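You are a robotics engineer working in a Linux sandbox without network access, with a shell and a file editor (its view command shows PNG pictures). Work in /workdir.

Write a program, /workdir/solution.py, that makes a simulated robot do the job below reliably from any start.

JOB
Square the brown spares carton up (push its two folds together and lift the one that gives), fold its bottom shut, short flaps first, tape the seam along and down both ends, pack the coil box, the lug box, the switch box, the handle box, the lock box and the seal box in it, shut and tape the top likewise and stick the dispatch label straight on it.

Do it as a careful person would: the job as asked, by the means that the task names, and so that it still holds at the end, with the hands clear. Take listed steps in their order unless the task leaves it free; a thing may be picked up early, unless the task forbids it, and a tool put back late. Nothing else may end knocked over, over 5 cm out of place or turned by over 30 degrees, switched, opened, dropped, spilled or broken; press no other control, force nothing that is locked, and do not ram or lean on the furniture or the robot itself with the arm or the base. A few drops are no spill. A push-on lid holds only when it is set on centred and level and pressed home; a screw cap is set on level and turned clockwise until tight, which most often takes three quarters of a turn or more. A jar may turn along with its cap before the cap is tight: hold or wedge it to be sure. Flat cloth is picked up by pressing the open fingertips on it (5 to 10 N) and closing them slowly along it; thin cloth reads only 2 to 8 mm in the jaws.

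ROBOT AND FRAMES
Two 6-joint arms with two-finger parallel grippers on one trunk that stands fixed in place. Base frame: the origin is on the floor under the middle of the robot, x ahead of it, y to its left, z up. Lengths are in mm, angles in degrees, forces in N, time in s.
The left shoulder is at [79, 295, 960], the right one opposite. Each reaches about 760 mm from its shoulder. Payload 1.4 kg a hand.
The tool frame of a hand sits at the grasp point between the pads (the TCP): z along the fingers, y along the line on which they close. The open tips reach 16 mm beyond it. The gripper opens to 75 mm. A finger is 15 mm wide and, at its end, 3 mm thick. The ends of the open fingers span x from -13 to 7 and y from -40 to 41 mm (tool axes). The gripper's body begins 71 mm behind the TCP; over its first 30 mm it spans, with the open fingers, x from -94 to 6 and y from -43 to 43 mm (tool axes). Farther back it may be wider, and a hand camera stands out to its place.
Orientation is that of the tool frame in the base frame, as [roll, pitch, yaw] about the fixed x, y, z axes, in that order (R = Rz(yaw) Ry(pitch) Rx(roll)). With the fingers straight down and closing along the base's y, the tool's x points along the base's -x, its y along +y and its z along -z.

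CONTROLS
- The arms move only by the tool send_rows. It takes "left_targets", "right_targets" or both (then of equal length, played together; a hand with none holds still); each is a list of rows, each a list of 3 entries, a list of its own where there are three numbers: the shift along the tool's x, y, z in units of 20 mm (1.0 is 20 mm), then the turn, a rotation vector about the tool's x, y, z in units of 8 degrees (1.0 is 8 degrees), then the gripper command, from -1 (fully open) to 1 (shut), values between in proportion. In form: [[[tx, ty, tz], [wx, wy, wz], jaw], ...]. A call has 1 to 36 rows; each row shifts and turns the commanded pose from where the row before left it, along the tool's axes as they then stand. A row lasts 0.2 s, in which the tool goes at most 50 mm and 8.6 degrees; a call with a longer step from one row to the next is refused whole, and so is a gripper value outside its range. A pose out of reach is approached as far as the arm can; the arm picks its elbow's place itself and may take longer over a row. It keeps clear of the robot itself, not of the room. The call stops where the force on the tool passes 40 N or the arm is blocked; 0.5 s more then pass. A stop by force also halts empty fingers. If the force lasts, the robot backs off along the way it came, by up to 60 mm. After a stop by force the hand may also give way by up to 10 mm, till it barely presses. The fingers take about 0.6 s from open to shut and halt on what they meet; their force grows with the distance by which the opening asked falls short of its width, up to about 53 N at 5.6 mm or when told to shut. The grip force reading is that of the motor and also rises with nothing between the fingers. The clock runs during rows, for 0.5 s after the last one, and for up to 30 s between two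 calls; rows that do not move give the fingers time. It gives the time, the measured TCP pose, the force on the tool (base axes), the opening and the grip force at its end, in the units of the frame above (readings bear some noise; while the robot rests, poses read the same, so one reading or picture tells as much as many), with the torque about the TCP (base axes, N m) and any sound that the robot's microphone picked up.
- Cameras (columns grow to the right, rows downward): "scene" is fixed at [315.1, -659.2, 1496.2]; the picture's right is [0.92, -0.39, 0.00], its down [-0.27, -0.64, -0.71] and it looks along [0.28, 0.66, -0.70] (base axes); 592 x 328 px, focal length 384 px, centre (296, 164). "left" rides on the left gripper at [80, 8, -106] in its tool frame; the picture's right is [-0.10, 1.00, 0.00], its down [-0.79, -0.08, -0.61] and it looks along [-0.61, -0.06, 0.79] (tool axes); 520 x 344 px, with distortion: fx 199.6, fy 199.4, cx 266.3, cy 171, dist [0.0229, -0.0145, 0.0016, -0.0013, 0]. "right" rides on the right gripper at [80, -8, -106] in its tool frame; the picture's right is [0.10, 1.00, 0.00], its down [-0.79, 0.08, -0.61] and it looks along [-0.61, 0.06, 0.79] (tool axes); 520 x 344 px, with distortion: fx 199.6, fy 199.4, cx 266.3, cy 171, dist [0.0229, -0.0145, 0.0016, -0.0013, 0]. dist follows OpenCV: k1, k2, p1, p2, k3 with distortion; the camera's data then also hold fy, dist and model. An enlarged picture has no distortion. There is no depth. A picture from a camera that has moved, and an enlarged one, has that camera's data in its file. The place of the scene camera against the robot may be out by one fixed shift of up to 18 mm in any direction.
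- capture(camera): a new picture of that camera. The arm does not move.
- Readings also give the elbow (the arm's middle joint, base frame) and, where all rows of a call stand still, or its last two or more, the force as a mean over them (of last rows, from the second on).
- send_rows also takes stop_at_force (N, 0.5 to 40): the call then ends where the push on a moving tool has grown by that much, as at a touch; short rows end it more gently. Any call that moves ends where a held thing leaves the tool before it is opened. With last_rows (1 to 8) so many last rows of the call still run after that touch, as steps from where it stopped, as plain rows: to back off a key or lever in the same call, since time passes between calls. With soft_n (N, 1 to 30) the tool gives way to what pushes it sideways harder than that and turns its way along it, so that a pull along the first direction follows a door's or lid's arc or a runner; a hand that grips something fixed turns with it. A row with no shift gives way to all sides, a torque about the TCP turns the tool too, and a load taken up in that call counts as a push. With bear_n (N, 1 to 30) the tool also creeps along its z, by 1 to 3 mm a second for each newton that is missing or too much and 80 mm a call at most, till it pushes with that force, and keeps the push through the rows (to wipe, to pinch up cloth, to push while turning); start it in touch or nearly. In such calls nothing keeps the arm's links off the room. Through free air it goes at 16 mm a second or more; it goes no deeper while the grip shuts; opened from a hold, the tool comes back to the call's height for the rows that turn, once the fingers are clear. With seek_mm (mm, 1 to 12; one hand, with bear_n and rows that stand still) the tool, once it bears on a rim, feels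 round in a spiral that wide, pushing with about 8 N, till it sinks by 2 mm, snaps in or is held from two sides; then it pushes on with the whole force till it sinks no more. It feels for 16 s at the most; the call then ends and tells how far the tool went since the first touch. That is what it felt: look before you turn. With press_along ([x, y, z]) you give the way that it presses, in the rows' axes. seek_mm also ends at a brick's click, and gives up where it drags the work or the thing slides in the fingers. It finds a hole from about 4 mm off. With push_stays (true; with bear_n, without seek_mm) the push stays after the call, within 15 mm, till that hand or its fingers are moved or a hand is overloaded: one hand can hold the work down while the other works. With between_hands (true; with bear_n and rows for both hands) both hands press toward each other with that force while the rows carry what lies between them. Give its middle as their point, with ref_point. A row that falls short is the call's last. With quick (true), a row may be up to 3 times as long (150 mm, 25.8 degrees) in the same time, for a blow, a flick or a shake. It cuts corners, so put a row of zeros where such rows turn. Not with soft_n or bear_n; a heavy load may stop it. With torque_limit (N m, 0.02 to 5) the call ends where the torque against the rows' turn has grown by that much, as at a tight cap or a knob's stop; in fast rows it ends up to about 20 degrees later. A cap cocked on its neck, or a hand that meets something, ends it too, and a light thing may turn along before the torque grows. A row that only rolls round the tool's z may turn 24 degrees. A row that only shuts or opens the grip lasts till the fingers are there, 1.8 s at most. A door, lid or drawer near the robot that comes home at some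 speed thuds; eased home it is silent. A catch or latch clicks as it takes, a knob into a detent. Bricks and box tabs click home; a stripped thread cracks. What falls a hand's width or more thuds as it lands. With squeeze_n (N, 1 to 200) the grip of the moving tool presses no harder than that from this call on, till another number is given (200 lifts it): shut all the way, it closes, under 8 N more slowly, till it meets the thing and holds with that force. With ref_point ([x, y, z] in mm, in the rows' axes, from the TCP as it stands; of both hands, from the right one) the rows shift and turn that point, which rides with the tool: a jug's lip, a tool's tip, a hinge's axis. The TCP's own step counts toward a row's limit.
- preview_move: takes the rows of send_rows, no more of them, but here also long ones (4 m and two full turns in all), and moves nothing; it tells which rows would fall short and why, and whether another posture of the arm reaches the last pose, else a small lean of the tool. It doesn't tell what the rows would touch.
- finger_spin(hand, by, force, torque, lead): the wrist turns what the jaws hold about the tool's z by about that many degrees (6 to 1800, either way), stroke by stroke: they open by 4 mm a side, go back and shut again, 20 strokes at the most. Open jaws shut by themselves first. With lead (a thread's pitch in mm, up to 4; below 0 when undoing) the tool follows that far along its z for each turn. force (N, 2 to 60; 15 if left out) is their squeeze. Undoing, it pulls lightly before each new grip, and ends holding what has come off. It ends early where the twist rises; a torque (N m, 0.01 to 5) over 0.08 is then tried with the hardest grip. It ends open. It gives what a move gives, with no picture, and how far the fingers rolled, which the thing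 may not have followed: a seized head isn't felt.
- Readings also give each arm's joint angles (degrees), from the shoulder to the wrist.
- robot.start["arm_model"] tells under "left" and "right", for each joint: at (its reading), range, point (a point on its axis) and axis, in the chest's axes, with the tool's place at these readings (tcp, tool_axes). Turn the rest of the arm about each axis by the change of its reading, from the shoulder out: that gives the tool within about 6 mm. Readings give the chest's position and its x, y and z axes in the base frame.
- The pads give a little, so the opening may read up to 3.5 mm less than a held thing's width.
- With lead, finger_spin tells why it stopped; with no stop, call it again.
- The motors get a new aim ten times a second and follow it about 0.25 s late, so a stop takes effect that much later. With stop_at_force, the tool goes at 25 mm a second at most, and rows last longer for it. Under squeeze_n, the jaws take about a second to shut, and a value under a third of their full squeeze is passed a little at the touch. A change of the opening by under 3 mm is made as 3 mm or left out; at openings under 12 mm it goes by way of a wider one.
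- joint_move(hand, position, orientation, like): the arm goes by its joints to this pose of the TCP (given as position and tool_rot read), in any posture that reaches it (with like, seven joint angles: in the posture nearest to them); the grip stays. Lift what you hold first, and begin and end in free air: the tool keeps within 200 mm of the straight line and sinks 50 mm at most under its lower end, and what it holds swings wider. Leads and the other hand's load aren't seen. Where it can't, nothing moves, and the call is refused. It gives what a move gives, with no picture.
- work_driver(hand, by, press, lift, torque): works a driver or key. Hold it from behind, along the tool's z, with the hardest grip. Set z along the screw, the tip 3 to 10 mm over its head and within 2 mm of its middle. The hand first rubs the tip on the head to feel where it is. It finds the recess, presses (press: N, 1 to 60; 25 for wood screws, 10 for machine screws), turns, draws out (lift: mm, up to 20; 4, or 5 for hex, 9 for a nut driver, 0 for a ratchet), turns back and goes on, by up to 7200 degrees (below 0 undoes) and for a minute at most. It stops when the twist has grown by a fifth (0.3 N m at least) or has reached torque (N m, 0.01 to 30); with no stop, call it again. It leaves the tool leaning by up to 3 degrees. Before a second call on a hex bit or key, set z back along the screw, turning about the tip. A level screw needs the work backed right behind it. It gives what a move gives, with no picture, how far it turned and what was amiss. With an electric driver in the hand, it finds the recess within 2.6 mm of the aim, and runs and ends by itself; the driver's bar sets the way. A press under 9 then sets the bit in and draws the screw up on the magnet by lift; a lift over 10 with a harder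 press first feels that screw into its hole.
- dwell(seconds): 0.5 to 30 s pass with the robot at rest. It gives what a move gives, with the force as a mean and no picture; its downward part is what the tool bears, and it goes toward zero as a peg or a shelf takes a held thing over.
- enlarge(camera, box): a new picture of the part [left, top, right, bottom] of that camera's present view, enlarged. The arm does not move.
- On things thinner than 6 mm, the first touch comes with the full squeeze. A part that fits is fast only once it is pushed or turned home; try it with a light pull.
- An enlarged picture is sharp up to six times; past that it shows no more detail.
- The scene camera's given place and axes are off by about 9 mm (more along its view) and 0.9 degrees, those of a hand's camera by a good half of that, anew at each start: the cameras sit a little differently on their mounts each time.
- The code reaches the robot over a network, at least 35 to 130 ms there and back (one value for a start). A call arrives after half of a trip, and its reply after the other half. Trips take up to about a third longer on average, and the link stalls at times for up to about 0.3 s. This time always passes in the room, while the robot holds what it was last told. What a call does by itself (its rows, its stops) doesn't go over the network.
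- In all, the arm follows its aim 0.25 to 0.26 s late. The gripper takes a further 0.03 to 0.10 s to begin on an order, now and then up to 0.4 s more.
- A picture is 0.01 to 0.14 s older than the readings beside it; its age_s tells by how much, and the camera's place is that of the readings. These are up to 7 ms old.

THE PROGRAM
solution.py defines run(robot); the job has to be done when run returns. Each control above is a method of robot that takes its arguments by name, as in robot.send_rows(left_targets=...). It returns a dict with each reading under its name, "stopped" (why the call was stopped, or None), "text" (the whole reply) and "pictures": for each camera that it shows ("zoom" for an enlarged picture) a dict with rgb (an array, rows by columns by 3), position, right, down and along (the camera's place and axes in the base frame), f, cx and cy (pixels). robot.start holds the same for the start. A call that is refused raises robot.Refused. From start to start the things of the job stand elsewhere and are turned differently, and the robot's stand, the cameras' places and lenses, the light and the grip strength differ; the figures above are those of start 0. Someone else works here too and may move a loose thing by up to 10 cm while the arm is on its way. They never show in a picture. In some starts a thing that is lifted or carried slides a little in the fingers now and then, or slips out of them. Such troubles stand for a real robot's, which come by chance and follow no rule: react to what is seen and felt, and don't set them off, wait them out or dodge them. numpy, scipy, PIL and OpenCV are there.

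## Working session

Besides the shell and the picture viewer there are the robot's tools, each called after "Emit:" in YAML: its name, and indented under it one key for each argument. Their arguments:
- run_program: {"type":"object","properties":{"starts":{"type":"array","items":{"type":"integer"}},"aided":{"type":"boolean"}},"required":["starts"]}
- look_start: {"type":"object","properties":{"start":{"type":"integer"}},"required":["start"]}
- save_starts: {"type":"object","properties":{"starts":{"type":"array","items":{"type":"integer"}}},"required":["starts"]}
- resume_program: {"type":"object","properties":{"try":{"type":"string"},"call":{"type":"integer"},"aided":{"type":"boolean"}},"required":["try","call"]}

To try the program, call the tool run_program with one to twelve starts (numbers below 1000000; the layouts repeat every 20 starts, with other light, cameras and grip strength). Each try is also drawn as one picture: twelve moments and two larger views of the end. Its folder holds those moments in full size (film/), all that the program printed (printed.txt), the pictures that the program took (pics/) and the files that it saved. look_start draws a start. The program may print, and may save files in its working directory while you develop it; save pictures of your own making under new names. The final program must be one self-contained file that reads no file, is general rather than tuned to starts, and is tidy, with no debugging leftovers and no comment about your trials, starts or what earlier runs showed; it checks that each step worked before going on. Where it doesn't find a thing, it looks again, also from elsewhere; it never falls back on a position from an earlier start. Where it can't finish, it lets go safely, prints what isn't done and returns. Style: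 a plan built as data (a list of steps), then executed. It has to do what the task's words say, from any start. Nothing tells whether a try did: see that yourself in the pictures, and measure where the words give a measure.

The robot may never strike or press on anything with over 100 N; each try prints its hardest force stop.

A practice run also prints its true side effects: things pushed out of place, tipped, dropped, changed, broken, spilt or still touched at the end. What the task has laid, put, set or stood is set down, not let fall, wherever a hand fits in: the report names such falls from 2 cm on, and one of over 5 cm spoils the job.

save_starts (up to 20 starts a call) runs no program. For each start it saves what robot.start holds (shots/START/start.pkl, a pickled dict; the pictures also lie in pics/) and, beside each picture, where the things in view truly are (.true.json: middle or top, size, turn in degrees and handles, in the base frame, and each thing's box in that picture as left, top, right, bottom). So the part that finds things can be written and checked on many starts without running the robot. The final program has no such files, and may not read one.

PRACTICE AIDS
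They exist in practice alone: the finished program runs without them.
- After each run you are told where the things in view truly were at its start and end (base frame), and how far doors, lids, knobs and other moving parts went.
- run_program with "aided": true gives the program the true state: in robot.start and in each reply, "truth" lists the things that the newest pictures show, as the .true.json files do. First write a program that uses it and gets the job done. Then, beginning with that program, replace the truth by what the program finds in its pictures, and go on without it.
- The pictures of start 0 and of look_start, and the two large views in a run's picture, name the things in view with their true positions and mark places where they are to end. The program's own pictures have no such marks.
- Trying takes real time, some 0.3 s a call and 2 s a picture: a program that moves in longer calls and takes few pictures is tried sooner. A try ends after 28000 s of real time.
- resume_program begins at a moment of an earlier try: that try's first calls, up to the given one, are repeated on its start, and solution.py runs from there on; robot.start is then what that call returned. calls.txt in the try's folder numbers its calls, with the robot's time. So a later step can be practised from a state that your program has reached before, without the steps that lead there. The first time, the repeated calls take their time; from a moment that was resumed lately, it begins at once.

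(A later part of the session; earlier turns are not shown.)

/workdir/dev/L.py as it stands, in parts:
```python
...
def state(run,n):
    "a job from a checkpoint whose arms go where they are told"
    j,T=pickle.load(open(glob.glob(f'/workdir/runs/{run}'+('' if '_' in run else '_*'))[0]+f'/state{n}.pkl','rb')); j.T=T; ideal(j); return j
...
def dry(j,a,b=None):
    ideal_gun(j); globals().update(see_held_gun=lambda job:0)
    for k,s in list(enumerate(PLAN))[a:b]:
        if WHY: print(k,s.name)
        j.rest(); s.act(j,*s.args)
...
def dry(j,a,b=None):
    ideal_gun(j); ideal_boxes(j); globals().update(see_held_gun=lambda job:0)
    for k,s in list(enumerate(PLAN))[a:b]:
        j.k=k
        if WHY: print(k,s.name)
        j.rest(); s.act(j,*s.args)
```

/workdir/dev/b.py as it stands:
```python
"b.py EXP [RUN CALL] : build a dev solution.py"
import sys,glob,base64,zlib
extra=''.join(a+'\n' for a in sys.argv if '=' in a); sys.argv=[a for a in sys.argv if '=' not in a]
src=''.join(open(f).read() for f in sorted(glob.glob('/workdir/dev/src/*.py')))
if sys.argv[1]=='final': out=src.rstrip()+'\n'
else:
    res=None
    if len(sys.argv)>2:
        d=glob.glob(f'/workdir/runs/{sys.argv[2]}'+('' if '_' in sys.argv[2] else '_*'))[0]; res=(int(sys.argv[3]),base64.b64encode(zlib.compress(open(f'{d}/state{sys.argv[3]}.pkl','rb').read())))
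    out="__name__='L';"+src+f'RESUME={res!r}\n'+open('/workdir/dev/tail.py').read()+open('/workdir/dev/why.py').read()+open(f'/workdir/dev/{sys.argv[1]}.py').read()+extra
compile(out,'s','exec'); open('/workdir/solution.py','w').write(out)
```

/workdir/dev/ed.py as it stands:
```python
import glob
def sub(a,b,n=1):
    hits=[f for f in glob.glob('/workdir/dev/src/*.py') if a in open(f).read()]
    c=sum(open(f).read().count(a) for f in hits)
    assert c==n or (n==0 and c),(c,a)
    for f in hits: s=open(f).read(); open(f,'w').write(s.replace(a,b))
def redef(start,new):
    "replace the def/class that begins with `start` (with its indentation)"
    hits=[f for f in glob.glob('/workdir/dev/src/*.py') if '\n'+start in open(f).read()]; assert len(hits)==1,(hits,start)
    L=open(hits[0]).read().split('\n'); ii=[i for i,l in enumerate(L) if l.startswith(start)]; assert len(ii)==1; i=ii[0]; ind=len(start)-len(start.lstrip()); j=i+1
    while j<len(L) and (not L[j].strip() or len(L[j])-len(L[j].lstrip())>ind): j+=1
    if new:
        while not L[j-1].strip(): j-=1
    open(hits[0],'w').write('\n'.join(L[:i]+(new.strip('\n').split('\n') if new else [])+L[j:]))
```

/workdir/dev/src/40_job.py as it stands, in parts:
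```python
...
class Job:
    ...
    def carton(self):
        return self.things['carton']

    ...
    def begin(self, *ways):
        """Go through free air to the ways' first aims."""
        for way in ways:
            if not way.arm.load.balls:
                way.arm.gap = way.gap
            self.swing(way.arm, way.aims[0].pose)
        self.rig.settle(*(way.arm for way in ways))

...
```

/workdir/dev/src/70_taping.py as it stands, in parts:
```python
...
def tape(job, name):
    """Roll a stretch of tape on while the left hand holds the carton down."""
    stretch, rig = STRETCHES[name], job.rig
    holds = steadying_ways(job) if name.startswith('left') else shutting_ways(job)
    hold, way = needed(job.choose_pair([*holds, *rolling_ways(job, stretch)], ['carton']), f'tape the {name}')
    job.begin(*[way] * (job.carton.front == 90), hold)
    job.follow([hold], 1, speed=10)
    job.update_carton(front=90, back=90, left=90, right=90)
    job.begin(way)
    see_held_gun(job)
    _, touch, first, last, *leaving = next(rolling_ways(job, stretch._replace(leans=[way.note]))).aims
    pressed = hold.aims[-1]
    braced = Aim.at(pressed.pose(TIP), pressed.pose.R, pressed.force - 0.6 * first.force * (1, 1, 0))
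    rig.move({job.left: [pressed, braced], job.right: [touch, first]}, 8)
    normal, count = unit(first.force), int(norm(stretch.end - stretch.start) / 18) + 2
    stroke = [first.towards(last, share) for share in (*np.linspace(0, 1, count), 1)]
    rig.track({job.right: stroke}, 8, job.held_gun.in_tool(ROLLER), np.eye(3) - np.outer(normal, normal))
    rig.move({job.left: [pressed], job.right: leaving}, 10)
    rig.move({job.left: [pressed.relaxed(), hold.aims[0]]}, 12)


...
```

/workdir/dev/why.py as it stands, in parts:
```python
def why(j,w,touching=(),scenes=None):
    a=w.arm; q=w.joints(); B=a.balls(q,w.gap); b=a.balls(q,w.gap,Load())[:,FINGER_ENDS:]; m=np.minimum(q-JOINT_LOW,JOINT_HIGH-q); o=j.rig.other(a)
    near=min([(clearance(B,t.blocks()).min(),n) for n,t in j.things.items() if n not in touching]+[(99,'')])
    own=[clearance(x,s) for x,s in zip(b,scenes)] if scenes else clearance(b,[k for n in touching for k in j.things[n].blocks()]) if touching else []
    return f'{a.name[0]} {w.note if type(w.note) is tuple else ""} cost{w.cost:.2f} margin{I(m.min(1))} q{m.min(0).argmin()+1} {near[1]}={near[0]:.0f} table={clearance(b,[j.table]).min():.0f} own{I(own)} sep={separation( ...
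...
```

```bash
cd /workdir/dev; cat > y_.py <<'E'
from ed import *
sub("""    job.begin(*[way] * (job.carton.front == 90), hold)
""","""    job.begin(*((hold,) if job.carton.front < 90 else (way, hold)))
""")
E
python3 y_.py; cat > x_.py <<'E'
from L import *
j=state('057',749); dry(j,29,35)
E
python3 x_.py; python3 b.py go 057 749; cat src/20_arm.py src/25_things.py src/40_job.py
```

```text
29 tape the right half of the top
   way l  cost0.38 margin(60,67,71,75,75,75) q4 =99 table=147 own(78,45,28,12,12,12) sep=259
   way r  cost0.00 margin(32,32,32,43,43,43) q5 =99 table=224 own(150,132,132,121,121,141) sep=370
30 tape the left half of the top
   way l (60, 50, 62) cost0.51 margin(35,38,38,38,38,38) q3 =99 table=75 own(69,30,30,30,30,30) sep=366
   way r  cost0.00 margin(46,41,41,35,35,40) q3 =99 table=236 own(163,139,139,139,139,163) sep=177
31 tape the right end of the top
   way l  cost0.38 margin(60,67,75,75,75,75) q4 =99 table=147 own(121,86,46,46,46,46) sep=259
   way r  cost0.00 margin(24,25,25,25,25,24) q5 =99 table=144 own(125,105,105,132,132,149) sep=449
32 tape the left end of the top
   way l (30, 50, 62) cost0.41 margin(37,37,37,37,37,37) q5 =99 table=75 own(69,30,30,30,30,30) sep=378
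   way r  cost0.30 margin(32,30,30,23,23,26) q3 =99 table=200 own(140,127,127,93,93,109) sep=95
33 lay the tape gun down again
# -------------------------------------------------------------------------------------------------------- arms

JOINT_LOW = vec(-148, -88, 20, -88, -88, -118)
JOINT_HIGH = vec(148, 118, 175, 88, 88, 118)
JOINT_AXES = (Z, Y, Y, Y, -X, Z)
JOINT_SHIFTS = (ZERO, 20 * X, 264 * Z, vec(-60, 0, 245), 74 * Z, ZERO)
JOINT_GIVE = np.degrees(1 / vec(80, 80, 80, 10, 10, 10))    # degrees that a joint yields for each N m
FLEX = 0.055    # how far the links bend besides, as a share of that
LINK_WEIGHTS = ((1, 132 * Z, 14.4), (2, vec(-30, 0, 122), 9.6), (3, 59 * Z, 4.6), (5, 67 * Z, 9.8))
WRIST_TO_TCP = vec(44, 0, 166.3)
TIP = vec(-3, 0, 16)    # the middle of the fingers' ends, in the tool frame
OPEN = 75.0

# Balls (x, y, z, radius) that cover the links, the gripper's body with its camera, and one finger.
LINK_BALLS = {0: [(0, 0, 20, 55)], 1: [(0, 0, 90, 38), (0, 0, 170, 38), (0, 0, 264, 55)],
              2: [(-55, 0, 20, 46), (-60, 0, 90, 35), (-60, 0, 140, 34), (-60, 0, 190, 35), (-60, 0, 245, 45)],
              3: [(0, 0, 74, 36), (-52, 0, 74, 29), (-82, 0, 74, 29), (-38, 0, 34, 32)]}
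HAND_BALLS = [(-44, 0, -125, 33), (-78, 0, -116, 18), (8, 0, -120, 10), (32, 0, -117, 10), (56, 0, -115, 11),
              (83, 0, -112, 22)] + [(x, y, -86, 19) for x in (-10, -44, -78) for y in (-27, 0, 27)]
FINGER_BALLS = [(2, 1, 11, 5), (-9, 1, 11, 5), (-2, 2, -4, 8), (-15, 2, -8, 8), (-3, 1, -26, 9), (-25, 1, -27, 9),
                (-3, 2, -48, 10), (-40, 2, -44, 10), (-5, 6, -64, 12), (-60, 4, -57, 11), (-82, 6, -65, 12)]
FINGER_ENDS, LINKS = 12, 13    # so many of an arm's first balls cover the ends of its fingers, and of its last its links


def placed(frame, balls):
    """Local balls as they lie in a frame, or in each of an array of frames."""
    balls = np.asarray(balls, float)
    centres = frame.p[..., None, :] + balls[:, :3] @ np.swapaxes(frame.R, -1, -2)
    return np.concatenate([centres, np.broadcast_to(balls[:, 3:], centres.shape[:-1] + (1,))], axis=-1)


class Aim(NamedTuple):
    """Where a tool is truly to be, and the force and torque that it is to exert there."""
    pose: Pose
    force: np.ndarray = ZERO
    torque: np.ndarray = ZERO

    @staticmethod
    def at(point, R, force=ZERO, part=TIP):
        """The aim that brings a part of the tool, by default its tip, to a point and pushes with it."""
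        lever = R @ part
        return Aim(Pose(point - lever, R), force, np.cross(lever, force) / 1000)

    @staticmethod
    def against(point, R, direction, force=0.0, drag=ZERO):
        """The aim that touches a point with the edge of the tip that leads in a direction, and pushes that way."""
        return Aim.at(point, R, force * direction + drag, TIP + vec(9, 3, 0) * np.clip(direction @ R / 0.15, -1, 1))

    def relaxed(self):
        return Aim(self.pose)

    def shifted(self, shift):
        return self._replace(pose=self.pose.shifted(shift))

    def towards(self, other, share):
        return Aim(self.pose.towards(other.pose, share), self.force + (other.force - self.force) * share,
                   self.torque + (other.torque - self.torque) * share)


class Load(NamedTuple):
    """What a hand carries: balls that cover it, its weight and its centre of mass, in the tool frame."""
    balls: tuple = ()
    weight: float = 0.0
    centre: np.ndarray = ZERO


class Arm:
    """Kinematics and state of one arm. Joint angles are the links' true ones unless they are called `motor`."""

    def __init__(self, name):
        self.name = name
        self.side = 1 if name == 'left' else -1
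        self.base = vec(60, 300 * self.side, 960)
        self.offset = np.zeros(6)    # true less motor angles, found by the calibration
        self.flex = FLEX
        self.shift = ZERO            # true less given place of the base
        self.mount = Pose()          # the camera in the tool frame
        self.trim = np.zeros(6)      # added to the command to make up for friction
        self.load = Load()
        self.gap = OPEN
        self.aim = self.command = self.reading = None

    def frames(self, q):
        frame, frames = Pose(self.base + self.shift), []
        for joint in range(6):
            frame = frame @ Pose(JOINT_SHIFTS[joint], spin(JOINT_AXES[joint], q[..., joint]))
            frames.append(frame)
        return frames

    def tool(self, q):
        return self.frames(q)[-1] @ Pose(WRIST_TO_TCP)

    def solve(self, pose):
        """Joint angles for a pose; out of reach, the elbow comes out beyond its range."""
        wrist = pose(-WRIST_TO_TCP) - self.base - self.shift
        yaw = atan(wrist[..., 1], wrist[..., 0])
        ahead, across = np.moveaxis(spin(Z, yaw)[..., :2], -1, 0)
        x, z = pose.R[..., 0], pose.R[..., 2]
        pitch = wrap(atan(dot(z, ahead), z[..., 2]) - 150) + 150
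        out, up = dot(wrist, ahead) - 20 - 74 * sin(pitch), wrist[..., 2] - 74 * cos(pitch)
        fore = norm(JOINT_SHIFTS[3])
        bend = np.degrees(np.arccos(np.clip((out ** 2 + up ** 2 - 264 ** 2 - fore ** 2) / (2 * 264 * fore), -1, 1)))
        shoulder = atan(out, up) - atan(fore * sin(bend), 264 + fore * cos(bend))
        elbow = bend + atan(60, 245)
        level = ahead * cos(pitch)[..., None] - Z * sin(pitch)[..., None]
        return np.stack([yaw, shoulder, elbow, pitch - shoulder - elbow,
                         np.degrees(np.arcsin(np.clip(dot(z, across), -1, 1))),
                         atan(dot(x, np.cross(z, level)), dot(x, level))], axis=-1)

    @staticmethod
    def margin(q):
        """How far the joints are from the ends of their ranges."""
        return np.minimum(q - JOINT_LOW, JOINT_HIGH - q).min(axis=-1)

    def balls(self, q, gap=None, load=None):
        """Balls that cover the arm, its hand and its load."""
        gap = self.gap if gap is None else gap
        frames = self.frames(q)
        hand = [(x, side * (y + gap / 2), z, r) for x, y, z, r in FINGER_BALLS for side in (-1, 1)]
        hand += HAND_BALLS + list((load or self.load).balls)
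        links = [placed(frames[link], balls) for link, balls in LINK_BALLS.items()]
        return np.concatenate([placed(frames[-1] @ Pose(WRIST_TO_TCP), hand)] + links, axis=-2)

    @staticmethod
    def elbow_room(balls):
        """How far the hand and its load are from the same arm's shoulder and upper arm."""
        return separation(balls[..., :-LINKS, :], balls[..., -LINKS:4 - LINKS, :])

    def efforts(self, q, force=ZERO, torque=ZERO):
        """The joint torques that bear the arm itself, and those that bear its load and exert a wrench."""
        frames = self.frames(q)
        tool = frames[-1] @ Pose(WRIST_TO_TCP)
        axes = np.array([frame.R @ axis for frame, axis in zip(frames, JOINT_AXES)])
        origins = np.array([frame.p for frame in frames])

        def torques(point, push):
            return dot(axes, np.cross(point - origins, push)) / 1000

        own = sum(torques(frames[link](centre), weight * Z) * (np.arange(6) <= link)
                  for link, centre, weight in LINK_WEIGHTS)
        return own, torques(tool.p, force) + axes @ torque + torques(tool(self.load.centre), self.load.weight * Z)

    def true_joints(self, motor, force=ZERO, torque=ZERO):
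        return motor + self.offset - self.flex * JOINT_GIVE * sum(self.efforts(motor, force, torque))

    def command_for(self, aim):
        """The pose to command so that the soft joints come to rest at an aim."""
        q = self.solve(aim.pose)
        own, extra = self.efforts(q, aim.force, aim.torque)
        motor = q - self.offset + JOINT_GIVE * (self.flex * (own + extra) + extra) + self.trim
        if self.margin(q) < -1:
            raise Trouble(f'a place is out of reach of the {self.name} hand')
        return self.tool(np.clip(motor, JOINT_LOW, JOINT_HIGH)).shifted(-self.shift)

    @property
    def motor(self):
        return self.solve(self.reading.shifted(self.shift))

    @property
    def q(self):
        return self.true_joints(self.motor, self.aim.force, self.aim.torque)

    @property
    def pose(self):
        return self.tool(self.q)

    def is_at(self, aim):
        return (self.aim.pose.distance(aim.pose) < 1).all()


# ------------------------------------------------------------------------------------------------------ motion

ROW_LIMIT = vec(48, 8.3)    # length and angle of one row
ROWS_PER_CALL = 36


class Rig:
    """Moves the two arms."""

    def __init__(self, robot):
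        self.robot = robot
        self.left, self.right = self.arms = Arm('left'), Arm('right')
        self.reply = None
        self.sounds = []
        self.note(robot.start)
        for arm in self.arms:
            self.resume(arm)

    def note(self, reply):
        self.reply = reply
        if reply.get('heard'):
            self.sounds.append(str(reply['heard']))
        for arm in self.arms:
            turn = Rotation.from_euler('xyz', reply[f'{arm.name}_tool_rot'], degrees=True)
            arm.reading = Pose(vec(*reply[f'{arm.name}_position']), turn.as_matrix())

    @staticmethod
    def resume(arm):
        """Take up from where the arm is, as the robot does after a stop."""
        arm.command, arm.trim = arm.reading, np.zeros(6)
        arm.aim = Aim(arm.tool(arm.true_joints(arm.motor)))

    def opening(self, arm):
        return self.reply[f'{arm.name}_finger_gap']

    def send(self, commands, **options):
        """Play equally long lists of commanded poses, one list for each arm that moves."""
        for first in range(0, max(map(len, commands.values())), ROWS_PER_CALL):
            targets = {}
            for arm, poses in commands.items():
                rows = targets[f'{arm.name}_targets'] = []
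                for pose in poses[first:first + ROWS_PER_CALL]:
                    step, arm.command = arm.command.inverse() @ pose, pose
                    rows.append([(step.p / 20).tolist(), (to_rotvec(step.R) / 8).tolist(), 1 - 2 * arm.gap / OPEN])
            self.note(self.robot.send_rows(**targets, **options))
            fault = self.reply['stopped'] or next((key for key in self.reply if 'out of reach' in key), None)
            if fault:
                for arm in commands:
                    self.resume(arm)
                raise Trouble(fault)

    def move(self, paths, speed=30, **options):
        """Take each arm straight through its list of aims, in step with the other, at `speed` mm a row."""
        pace = vec(speed, min(speed / 3, 8))
        commands = {arm: [arm.command] for arm in paths}
        stations = {arm: [arm.aim] + list(path) for arm, path in paths.items()}
        for leg in range(max(map(len, paths.values()))):
            ends = {arm: (aims[min(leg, len(aims) - 1)], aims[min(leg + 1, len(aims) - 1)])
                    for arm, aims in stations.items()}
            rows = max(max(arm.command_for(a).distance(arm.command_for(b)) / pace) for arm, (a, b) in ends.items())
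            for share in np.linspace(0, 1, int(rows) + 2)[1:]:
                poses = {arm: arm.command_for(a.towards(b, share)) for arm, (a, b) in ends.items()}
                self.append_rows(commands, poses)
        for arm, aims in stations.items():
            arm.aim = aims[-1]
        self.send({arm: poses[1:] for arm, poses in commands.items()}, **options)

    @staticmethod
    def append_rows(commands, poses):
        """Extend the commands to the given poses in as many rows as the row limit calls for."""
        rows = int(max((commands[arm][-1].distance(pose) / ROW_LIMIT).max() for arm, pose in poses.items())) + 1
        for arm, pose in poses.items():
            last = commands[arm][-1]
            commands[arm] += [last.towards(pose, row / rows) for row in range(1, rows + 1)]

    def track(self, paths, speed, part=TIP, free=np.eye(3)):
        """Move in contact, making up at each aim for the last one's error in the directions that are free."""
        shifts = dict.fromkeys(paths, ZERO)
        for aims in zip(*paths.values()):
            self.move({arm: [aim.shifted(shifts[arm])] for arm, aim in zip(paths, aims)}, speed)
            for arm, aim in zip(paths, aims):
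                shifts[arm] = np.clip(shifts[arm] + 0.7 * free @ (aim.pose(part) - arm.pose(part)), -20, 20)

    def settle(self, *arms):
        """In free air, make up for what friction has left between the hands and their aims."""
        for _ in range(3):
            off = [arm for arm in arms if (arm.pose.distance(arm.aim.pose) > (1.5, 1.0)).any()]
            if not off:
                return
            for arm in off:
                arm.trim = np.clip(arm.trim + 0.8 * (arm.solve(arm.aim.pose) - arm.q), -2, 2)
            self.move({arm: [arm.aim] for arm in off})

    def grip(self, arm, gap, squeeze=200):
        """Open or shut the jaws; gives the opening that they reach."""
        arm.gap = float(gap)
        self.send({arm: [arm.command] * 3}, squeeze_n=squeeze)
        return self.opening(arm)

    def wait(self, seconds):
        self.note(self.robot.dwell(seconds=seconds))

    def other(self, arm):
        return self.right if arm is self.left else self.left

    def route(self, arm, goal, blocks):
        """Joint angles that lead to a goal clear of the blocks and of the other arm."""
        start, other = arm.solve(arm.aim.pose), self.other(arm).balls(self.other(arm).q)

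        def room(q):
            balls = arm.balls(q)
            outreach = dot(arm.frames(q)[-1].p - arm.base, spin(Z, q[..., 0])[..., 0]) - 20
            return np.min([clearance(balls, blocks), separation(balls, other) - 25, arm.elbow_room(balls), outreach], axis=0)

        def sampled(corners):
            return np.concatenate([np.linspace(a, b, int(abs(b - a).max() / 3) + 2)[1:]
                                   for a, b in zip(corners, corners[1:])])

        def raised(q, share):
            return q + share * (vec(q[0], -25, 95, 60, 0, q[5]) - q)
< truncated lines 304-343 >
... (34, 48, 24))}
LABEL_SIZE = vec(76, 114, 1)
FEEDER_SIZE = vec(120, 118, 75)
ROLL_RADIUS, ROLLER_RADIUS, TAPE_WIDTH = 53.0, 12.0, 48.0
ROLLER = vec(104, -60, 0)    # in the tape gun's frame, whose origin is the middle of the roll


@dataclass(frozen=True)
class Thing:
    """Something that stands on the table."""
    x: float = 0.0
    y: float = 0.0
    yaw: float = 0.0

    @property
    def foot(self):
        return Pose(vec(self.x, self.y, TABLE), spin(Z, self.yaw))

    def blocks(self):
        raise NotImplementedError

    def solids(self):
        """Convex sets of points that together give its silhouette."""
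        return [block.corners() for block in self.blocks()]

    def room(self, blocks):
        """How far its corners and its middle are from some blocks."""
        points = np.concatenate(self.solids() + [[self.foot.p]])
        return min(block.distance(points).min() for block in blocks)

    def moved_to(self, x, y, yaw):
        return replace(self, x=x, y=y, yaw=yaw)

    def is_near(self, other, length, angle):
        return bool((self.foot.distance(other.foot) < (length, angle)).all())


@dataclass(frozen=True)
class Cuboid(Thing):
    size: tuple = ()
    raised: float = 0.0

    @property
    def middle(self):
        return self.foot.shifted((self.raised + self.size[2] / 2) * Z)

    def blocks(self):
        return [Block(self.middle, vec(*self.size) / 2)]

    def overlap(self, other):
        """The share of its ground plan that lies in another's."""
        shares = np.linspace(-0.45, 0.45, 10)
        points = other.foot.local(self.foot(np.stack(grid(shares, shares, [0]), axis=-1) * self.size))
        return (abs(points) <= vec(*other.size) / 2).all(axis=1).mean()


@dataclass(frozen=True)
class Card(Thing):
    """The instruction card, by the middle of its lower edge."""

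    def blocks(self):
        return [Block.between((0, -210, 0), (6, 210, 328), self.foot @ Pose(R=spin(Y, 36)))]


@dataclass(frozen=True)
class Gun(Thing):
    """The tape gun lying on its side: x from the handle towards the roller."""

    @property
    def middle(self):
        return self.foot.shifted(29 * Z)

    @staticmethod
    def parts(frame):
        """The handle, the head and the roll."""
        spans = [((-191, -41, -14), (-63, -13, 14)), ((50, -72, -29), (116, -25, 29)),
                 ((-53, -34, -29), (53, 34, 29)), ((-34, -53, -29), (34, 53, 29))]
        return [Block.between(low, high, frame) for low, high in spans]

    @staticmethod
    def outline(frame):
        turn, z = grid(np.arange(0, 360, 15), (-TAPE_WIDTH / 2, TAPE_WIDTH / 2))
        return [frame(np.column_stack([ROLL_RADIUS * cos(turn), ROLL_RADIUS * sin(turn), z])), Gun.parts(frame)[0].corners()]

    def blocks(self):
        return self.parts(self.middle)

    def solids(self):
        return self.outline(self.middle)


@dataclass(frozen=True)
class Carton(Thing):
    """The carton, by its middle. Its x runs along the long walls and its z towards the end that is worked on.

    That end faces up, or the robot while the carton lies on its front wall. Its flaps' angles go by their
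    walls' names, from 0 (in line with the wall) to 90 (shut); `lower` is the angle of the other end's flaps.
    """
    corner: float = 2.0    # the angle between front and left wall
    lying: bool = True
    lower: float = 0.0
    front: float = 0.0
    right: float = 0.0
    back: float = 0.0
    left: float = 0.0

    @property
    def middle(self):
        if self.lying:
            return self.foot @ Pose((BOARD + WIDTH / 2 * sin(self.corner)) * Z, spin(X, 90))
        return self.foot.shifted((LONG_HINGE + max(FLAP * cos(self.lower), BOARD / 2)) * Z)

    @property
    def lid(self):
        """The middle of the outer face that the shut long flaps make."""
        return self.middle @ Pose((LONG_HINGE + BOARD / 2) * Z)

    @property
    def hull(self):
        slant = WIDTH / 2 * vec(abs(cos(self.corner)), sin(self.corner), 0)
        return Block(self.middle, slant + (LENGTH / 2 + 2 * BOARD, BOARD, LONG_HINGE + FLAP))

    def bent(self, corner):
        """The lying carton with its walls at another angle and its front wall where it was."""
        x, y, _ = self.foot(WIDTH / 2 * (cos(corner) - cos(self.corner)) * X)
        return replace(self, x=x, y=y, corner=corner)

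    def wall(self, name):
        """A wall's frame in the carton's (y inward), half its length and half its height."""
        side = WIDTH * vec(cos(self.corner), sin(self.corner), 0)
        flip = spin(Z, 180 * (name in ('back', 'left')))
        if name in ('front', 'back'):
            return Pose(flip @ -side / 2, flip) @ Pose(-BOARD / 2 * Y), LENGTH / 2, LONG_HINGE
        return Pose(flip @ X * LENGTH / 2, flip @ spin(Z, self.corner)) @ Pose(-BOARD / 2 * Y), WIDTH / 2, SHORT_HINGE

    def flap(self, name, angle):
        """An upper flap's frame: on its crease, y inward and z along the flap."""
        frame, _, hinge = self.wall(name)
        return self.middle @ frame @ Pose(hinge * Z, spin(X, -angle))

    def blocks(self, middle=None):
        middle, blocks = middle or self.middle, []
        for name in WALLS:
            frame, half, hinge = self.wall(name)
            frame = middle @ frame
            blocks.append(Block(frame, vec(half, BOARD / 2, hinge)))
            for height, angle in ((hinge, getattr(self, name)), (-hinge, 180 - self.lower)):
                flap = frame @ Pose(height * Z, spin(X, -angle)) @ Pose(FLAP / 2 * Z)
                blocks.append(Block(flap, vec(half - SLOT, BOARD / 2, FLAP / 2)))
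        return blocks


def flat_outline():
    """The outer edges of a flat carton's upper face, anticlockwise, in the frame of its foot."""
    end, fold = (LENGTH + WIDTH) / 2, (WIDTH - LENGTH) / 2
    short, long = SHORT_HINGE + FLAP, LONG_HINGE + FLAP
    half = [((end, 0), (end, SHORT_HINGE)), ((end - SLOT, LONG_HINGE), (end - SLOT, long)),
            ((end - SLOT, long), (fold + SLOT, long)), ((fold - SLOT, short), (SLOT - end, short)),
            ((SLOT - end, short), (SLOT - end, LONG_HINGE)), ((-end, SHORT_HINGE), (-end, 0))]
    edges = np.concatenate([half, np.array(half)[:, ::-1] * (1, -1)])
    height = 2 * BOARD + (np.minimum(edges[..., :1], fold) + end) * sin(Carton.corner)
    return np.concatenate([edges, height], axis=-1)


# --------------------------------------------------------------------------------------------------- workplace

# Joint angles of the right arm; the left one mirrors them.
SURVEY = np.array([(-25, 10, 90, 80, 0, 0), (-35, 42, 55, 78, 10, 70), (-15, 22, 95, 45, 45, 95),
                   (0, -15, 125, 20, 15, 40), (10, 45, 45, 82, -5, 5), (25, 40, 60, 65, -35, -80),
                   (15, 10, 120, 0, -35, -100), (20, -20, 100, 70, 0, 0)])
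TRUNK = Block.between((-300, -420, 0), (150, 420, 893))
REST = {'gun': vec(-35, -20, 140, -15, 0, 0), 'left': vec(-20, -20, 100, 70, 0, 0), 'right': vec(6, -35, 102, 84, 0, -22)}


def mirrored(arm, q):
    return q * vec(-arm.side, 1, 1, 1, -arm.side, -arm.side)


class Way(NamedTuple):
    """One of the ways in which an arm could go through a manoeuvre."""
    arm: Arm
    aims: list
    gap: float = 0.0
    cost: float = 0.0
    note: object = None

    def joints(self):
        return self.arm.solve(Pose(*map(np.array, zip(*(aim.pose for aim in self.aims)))))


class Job:
    """The robot and all that it knows about its workplace."""

    def __init__(self, robot):
        self.rig = Rig(robot)
        self.left, self.right = self.arms = self.rig.arms
        self.cameras = Cameras(self.rig)
        self.edge, self.left_end, self.right_end = 200.0, 2000.0, -2000.0
        self.things = {}     # what stands on the table, by name
        self.packed = {}     # the boxes in the carton, by their places in its frame
        self.site = None     # x and y of the place where the carton is worked on
        self.gun_place = self.flat_place = self.held_gun = None
        self.wall_bend = 140 # how far the walls are bent in order to come back square
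        self.attempt = 0     # how often the present step has failed

    @property
    def carton(self):
        return self.things['carton']

    @property
    def carton_weight(self):
        return 1 + 1.1 * len(self.packed)

    def update_carton(self, **changes):
        self.things['carton'] = replace(self.carton, **changes)

    @property
    def table(self):
        return Block.between((self.edge - 10, -2000, 0), (2000, 2000, TABLE if self.things else TABLE + 90))

    def obstacles(self, *but):
        wall = Block.between((0, self.right_end - 200, 0), (2000, self.right_end, 2000))
        return [wall, TRUNK] + [block for name, thing in self.things.items() if name not in but for block in thing.blocks()]

    def swing(self, arm, goal, speed=45):
        self.rig.swing(arm, goal, self.obstacles() + [self.table], speed)

    def rest(self, *arms):
        """Take the arms out of the way, to where their cameras overlook the table."""
        for arm in arms or self.arms:
            self.swing(arm, REST['gun' if arm.load.weight else arm.name])

    def look(self, thing, margin=60, cameras=None):
        """Close-ups of a thing and its surroundings from the scene's camera (None) and the hands'."""
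        points, margin = np.concatenate(thing.solids()), vec(margin, margin, 0)
        around = Block.between(points.min(axis=0) - margin, points.max(axis=0) + margin)
        views = [self.cameras.close_up(camera, around) for camera in cameras or (None, *self.arms)]
        if not any(views):
            raise Trouble('no camera faces the work')
        return [view for view in views if view]

    def rate(self, way, touching=(), scenes=None):
        """How easy a way is, from 0 (at a joint's limit or grazing something) to 1.

        The fingers may touch the table and the things named in `touching`, but the rest of the arm may not.
        Where these things move, `scenes` gives their blocks for each aim.
        """
        q = way.joints()
        ease = min((way.arm.margin(q).min() - 3) / 10, 1)
        if ease < 0:
            return ease
        balls = way.arm.balls(q, way.gap)
        body = way.arm.balls(q, way.gap, Load())[:, FINGER_ENDS:]
        room = [clearance(balls, self.obstacles(*touching)).min() - 3, clearance(body, [self.table]).min()]
        if scenes is not None:
            room += [clearance(part, blocks) for part, blocks in zip(body, scenes)]
        else:
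            room += [clearance(body, self.things[name].blocks()).min() for name in touching]
        return min(ease, min(room) / 15)

    def merit(self, ways, touching=()):
        """The ease less the cost of the best of some ways."""
        rated = ((self.rate(way, touching), way.cost) for way in ways)
        return max((ease - cost for ease, cost in rated if ease > 0), default=-99)

    def choose(self, ways, touching=(), scenes=None):
        """The best of some ways, while the other arm stays where it is."""
        best, best_score = None, -np.inf
        for way in sorted(ways, key=lambda way: way.cost):
            if 1 - way.cost <= best_score:
                break
            ease, other = self.rate(way, touching, scenes), self.rig.other(way.arm)
            if ease > 0:
                ease = min(ease, apart(way.arm.balls(way.joints(), way.gap), other.balls(other.q)))
            if ease > 0 and ease - way.cost > best_score:
                best, best_score = way, ease - way.cost
        return best

    def choose_pair(self, ways, touching=(), scenes=None):
        """The best ways for the left and the right arm to go through together."""
        rated = sorted(((self.rate(way, touching, scenes), way) for way in ways), key=lambda pair: pair[1].cost - pair[0])
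        sides = [[(ease, way) for ease, way in rated if way.arm is arm and ease > 0][:30] for arm in self.arms]
        sides = [[(ease, way, way.arm.balls(way.joints(), way.gap)) for ease, way in side] for side in sides]
        best, best_score = None, -np.inf
        for (ease_a, a, balls_a), (ease_b, b, balls_b) in itertools.product(*sides):
            eases = ease_a, ease_b, apart(balls_a, balls_b)
            score = min(eases) + sum(eases) / 3 - a.cost - b.cost
            if min(eases) > 0 and score > best_score:
                best, best_score = (a, b), score
        return best

    def begin(self, *ways):
        """Go through free air to the ways' first aims."""
        for way in ways:
            if not way.arm.load.balls:
                way.arm.gap = way.gap
            self.swing(way.arm, way.aims[0].pose)
        self.rig.settle(*(way.arm for way in ways))

    def follow(self, ways, first, last=None, speed=12):
        """Go through a part of the ways' aims, given as for a slice."""
        self.rig.move({way.arm: way.aims[first:last] for way in ways}, speed)


def apart(balls, others):
    """How well two arms keep out of each other's way, up to 1."""
    return min((separation(balls, others).min() - 15) / 30, 1)


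def needed(found, what):
    if found is None:
        raise Trouble(f'there is no way to {what}')
    return found


def bearing(arm, point):
    """The heading from an arm's base to a point."""
    return atan(point[1] - arm.base[1], point[0] - arm.base[0])


def survey(job):
    """Look around, calibrate arms and cameras, and find everything."""
    views, job.things = [], {}
    for arm in job.arms:
        arm.gap = 0
        for q in SURVEY + np.random.default_rng(job.attempt).normal(0, 2 * job.attempt, SURVEY.shape):
            job.swing(arm, mirrored(arm, np.clip(q, JOINT_LOW + 5, JOINT_HIGH - 5)))
            views.append(job.cameras.take(arm))
    views.append(job.cameras.take())
    size = np.tile(views[-1].shape[::-1], 2)
    views += [job.cameras.take(box=vec(x, y, x + 0.45, y + 0.45) * size) for x in (0.15, 0.5) for y in (0.1, 0.5)]
    calibration = Calibration(job.cameras, views)
    calibration.refine((0.12, 0.08, 0.05, 0.03, 0.02, 0.012, 0.008, 0.006, 0.005, 0.005))
    job.cameras.find_casts(views)
    if calibration.refine((0.02, 0.012, 0.008, 0.005, 0.005, 0.005), find_flat_carton(views)) > 0.002:
        raise Trouble('the pictures do not agree with each other')
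    job.edge, job.left_end, job.right_end = find_table(views)
    feeder, label = find_feeder(views, job.edge)
    job.things = {'carton': find_flat_carton(views), 'card': find_card(views, job.edge), 'gun': find_gun(views),
                  'feeder': feeder, 'label': label}
    job.gun_place = job.things['gun']
    note_boxes(job, views)
    job.site = job.edge + 105, -145.0
    job.flat_place = choose_flat_place(job)


def all_found(job):
    return all(name in job.things for name in BOXES)

Traceback (most recent call last):
  File "/workdir/dev/x_.py", line 2, in <module>
    j=state('057',749); dry(j,29,35)
                        ~~~^^^^^^^^^
  File "/workdir/dev/L.py", line 55, in dry
    j.rest(); s.act(j,*s.args)
              ~~~~~^^^^^^^^^^^
  File "src", line 1823, in lay_gun_down
  File "src", line 1793, in handy_place
  File "<string>", line 14, in g
  File "<string>", line 4, in why
KeyError: 'gun'
```

```bash
cd /workdir/dev; sed -i 's/zip(b,scenes)\] if scenes else/zip(b,scenes)] if scenes is not None else/' why.py; python3 x_.py | tail -8; python3 b.py go 057 749
```

```text
   way r  cost0.00 margin(24,25,25,25,25,24) q5 =99 table=144 own(125,105,105,132,132,149) sep=449
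32 tape the left end of the top
   way l (30, 50, 62) cost0.41 margin(37,37,37,37,37,37) q5 =99 table=75 own(69,30,30,30,30,30) sep=378
   way r  cost0.30 margin(32,30,30,23,23,26) q3 =99 table=200 own(140,127,127,93,93,109) sep=95
33 lay the tape gun down again
   way r  cost0.19 margin(14,14,14) q6 =99 table=48 own() sep=485
34 put it back in its place
   way r  cost0.00 margin(21,30,38,31) q3 =99 table=59 own(87,22,21,88) sep=485
```

Emit:
resume_program:
  try: "057_start0"
  call: 749
  aided: true

```text
start 0: the program ran to its end; ended at 1450 s after 137 calls; force stops 0; side effects: none; picture: runs/059_start0/film.png
truly, at the start (base frame, mm): brown spares carton middle [493.0, -65.0, 742.0], turned -75.0 degrees; coil box middle [620.0, 199.0, 759.0], turned -93.0 degrees; brown spares carton inside top [450.0, -76.0, 818.0], turned -75.0 degrees; lug box middle [615.0, 103.0, 757.0], turned 108.0 degrees; switch box middle [524.0, 132.0, 755.0], turned -177.0 degrees; handle box middle [436.0, 208.0, 754.0], turned -80.0 degrees; lock box middle [573.0, 320.0, 753.0], turned -13.0 degrees; seal box middle [492.0, 302.0, 752.0], turned -3.0 degrees; dispatch label middle [725.0, 154.0, 815.0], turned -79.0 degrees; brown spares carton front bottom flap middle [407.0, -88.0, 742.0], turned to 0.0 degrees (shut 90.0, open 0.0); brown spares carton left bottom flap middle [402.0, -53.0, 748.0], turned to 0.0 degrees (shut 90.0, open 0.0); brown spares carton back bottom flap middle [445.0, -233.0, 751.0], turned to 0.0 degrees (shut 90.0, open 0.0); brown spares carton left wall middle [484.0, -31.0, 748.0], turned to 2.0 degrees (shut 90.0, open 0.0); brown spares carton back wall middle [531.0, -210.0, 751.0], turned to 178.0 degrees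 (shut 90.0, open 0.0); brown spares carton left top flap middle [567.0, -10.0, 748.0], turned to 0.0 degrees (shut 90.0, open 0.0); brown spares carton front top flap middle [579.0, -43.0, 742.0], turned to 0.0 degrees (shut 90.0, open 0.0)
truly, at the end (base frame, mm): brown spares carton middle [485.0, -71.0, 792.0], turned -43.0 degrees; lock box middle [471.0, -202.0, 760.0], turned -130.0 degrees; dispatch label middle [725.0, 154.0, 815.0], turned -79.0 degrees; blue tape gun middle [553.0, -571.0, 769.0], turned 24.0 degrees; brown spares carton right wall middle [514.0, -203.0, 792.0], turned to 90.6 degrees (shut 90.0, open 0.0); brown spares carton right top flap middle [486.0, -177.0, 839.0], turned to 90.0 degrees (shut 90.0, open 0.0); brown spares carton back top flap middle [405.0, -154.0, 843.0], turned to 90.3 degrees (shut 90.0, open 0.0); brown spares carton back wall middle [379.0, -182.0, 792.0], turned to 89.4 degrees (shut 90.0, open 0.0); brown spares carton left top flap middle [378.0, -76.0, 839.0], turned to 90.0 degrees (shut 90.0, open 0.0); brown spares carton left wall middle [351.0, -50.0, 792.0], turned to 90.6 degrees (shut 90.0, open 0.0); brown spares carton back bottom flap middle [405.0, -154.0, 742.0], turned to 90.0 degrees (shut 90.0, open 0.0); brown spares carton front top flap middle [459.0, -99.0, 843.0], turned to 90.3 degrees (shut 90.0, open 0.0); brown spares carton left bottom flap middle [378.0, -76.0, 745.0], turned to 89.7 degrees (shut 90.0, open 0.0)
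truly, parts that move: brown spares carton front bottom flap turns from 90 (shut) to 0 (open) degrees: 0 at the start, 0 to 90 on the way, 90 at the end; brown spares carton left bottom flap turns from 90 (shut) to 0 (open) degrees: 0 at the start, 0 to 89.7 on the way, 89.7 at the end; brown spares carton back bottom flap turns from 90 (shut) to 0 (open) degrees: 0 at the start, 0 to 90 on the way, 90 at the end; brown spares carton left wall turns from 90 (shut) to 0 (open) degrees: 2 at the start, 2 to 90.6 on the way, 90.6 at the end; brown spares carton back wall turns from 90 (shut) to 0 (open) degrees: 178 at the start, 89.4 to 178 on the way, 89.4 at the end; brown spares carton left top flap turns from 90 (shut) to 0 (open) degrees: 0 at the start, 0 to 90 on the way, 90 at the end; brown spares carton front top flap turns from 90 (shut) to 0 (open) degrees: 0 at the start, 0 to 90.3 on the way, 90.3 at the end; brown spares carton back top flap turns from 90 (shut) to 0 (open) degrees: 53.1 at the start, 53.1 to 90.3 on the way, 90.3 at the end
```

```bash
cd /workdir/dev; ./lg
```

```text
# /workdir/runs/059_start0
== 29 tape the right half of the top 0
  !! 771 1266.2 {'heard': 'snap'}
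   tint (41,42,41,41,42,41,42,42,40,40,39) (65,65,65,67,66,68,68,70,71,73,73)
   seen (424,-126,-43) corner 90  (90,90,90,90) | true bt=90 ft=90 lb=89 lt=90 lw=90 rt=90 c(485,-71,792) -43 90
   carton err (1,0) in: co(0,-32,-3)-1/(-3,-33) lu(6,33,-3)2/(6,31) sw(-74,-31,-1)0/(-75,-40) ha(-67,36,-1)-2/(-68,34) lo(79,-29,-1)2/(83,-29) se(78,32,-1)1/(80,31)
   ok True cpu 1
CHECKPOINT 776 tape the right half of the top t 1267.6
== 30 tape the left half of the top 0
  !! 799 1311.7 {'heard': 'snap'}
   tint (36,34,35,33,33,30,30,29,29,29,29) (75,75,76,76,74,74,73,72,70,70,69)
   seen (424,-126,-43) corner 90  (90,90,90,90) | true bt=90 ft=90 lt=90 lw=90 rt=90 c(485,-71,792) -43 90
   carton err (1,0) in: co(0,-32,-3)-1/(-3,-33) lu(6,33,-3)2/(6,31) sw(-74,-31,-1)0/(-75,-40) ha(-67,36,-1)-2/(-68,34) lo(79,-29,-1)2/(83,-29) se(78,32,-1)1/(80,31)
   ok True cpu 1
CHECKPOINT 804 tape the left half of the top t 1313.1
== 31 tape the right end of the top 0
  !! 815 1334.5 {'heard': 'snap, rip'}
  !! 822 1353.1 {'heard': 'snap'}
   tint (92,90,91,93,92,92,94,94,95,95,96)
   seen (423,-126,-44) corner 90  (90,90,90,90) | true bt=90 ft=90 lb=89 lt=90 lw=90 rt=90 c(485,-71,792) -43 90
   carton err (0,0) in: co(0,-32,-3)-1/(-3,-33) lu(6,33,-3)2/(6,31) sw(-74,-31,-1)0/(-75,-40) ha(-67,36,-1)-2/(-68,34) lo(79,-29,-1)3/(83,-29) se(78,32,-1)1/(80,31)
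   ok True cpu 1
CHECKPOINT 827 tape the right end of the top t 1354.6
== 32 tape the left end of the top 0
  !! 842 1380.2 {'heard': 'rip, snap, rip'}
  !! 847 1396.7 {'heard': 'snap'}
   tint (107,109,107,108,105,105,104,107,104,106,105)
   seen (424,-125,-43) corner 90  (90,90,90,90) | true bt=90 ft=90 lb=89 lt=90 lw=90 rt=90 c(485,-71,792) -43 90
   carton err (2,1) in: co(0,-32,-3)-1/(-3,-33) lu(6,33,-3)2/(6,31) sw(-74,-31,-1)0/(-75,-40) ha(-67,36,-1)-2/(-68,34) lo(79,-29,-1)3/(83,-29) se(78,32,-1)1/(80,31)
   ok True cpu 1
CHECKPOINT 852 tape the left end of the top t 1398.1
== 33 lay the tape gun down again 0
   seen (424,-125,-43) corner 90  (90,90,90,90) | true bb=90 bt=90 ft=90 lb=89 lt=90 lw=90 rt=90 c(485,-71,792) -43 90
   carton err (2,1) in: co(0,-32,-3)-1/(-3,-33) lu(6,33,-3)2/(6,31) sw(-74,-31,-1)0/(-75,-40) ha(-67,36,-1)-2/(-68,34) lo(79,-29,-1)3/(83,-29) se(78,32,-1)1/(80,31)
   ok True cpu 0
CHECKPOINT 866 lay the tape gun down again t 1422.7
== 34 put it back in its place 0
   seen (424,-125,-43) corner 90  (90,90,90,90) | true bb=90 bt=90 ft=90 lb=89 lt=90 lw=90 rt=90 c(485,-71,792) -43 90
   carton err (2,1) in: co(0,-32,-3)-1/(-3,-33) lu(6,33,-3)2/(6,31) sw(-74,-31,-1)0/(-75,-40) ha(-67,36,-1)-2/(-68,34) lo(79,-29,-1)3/(83,-29) se(78,32,-1)1/(80,31)
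   ok True cpu 0
CHECKPOINT 886 put it back in its place t 1449.6
```

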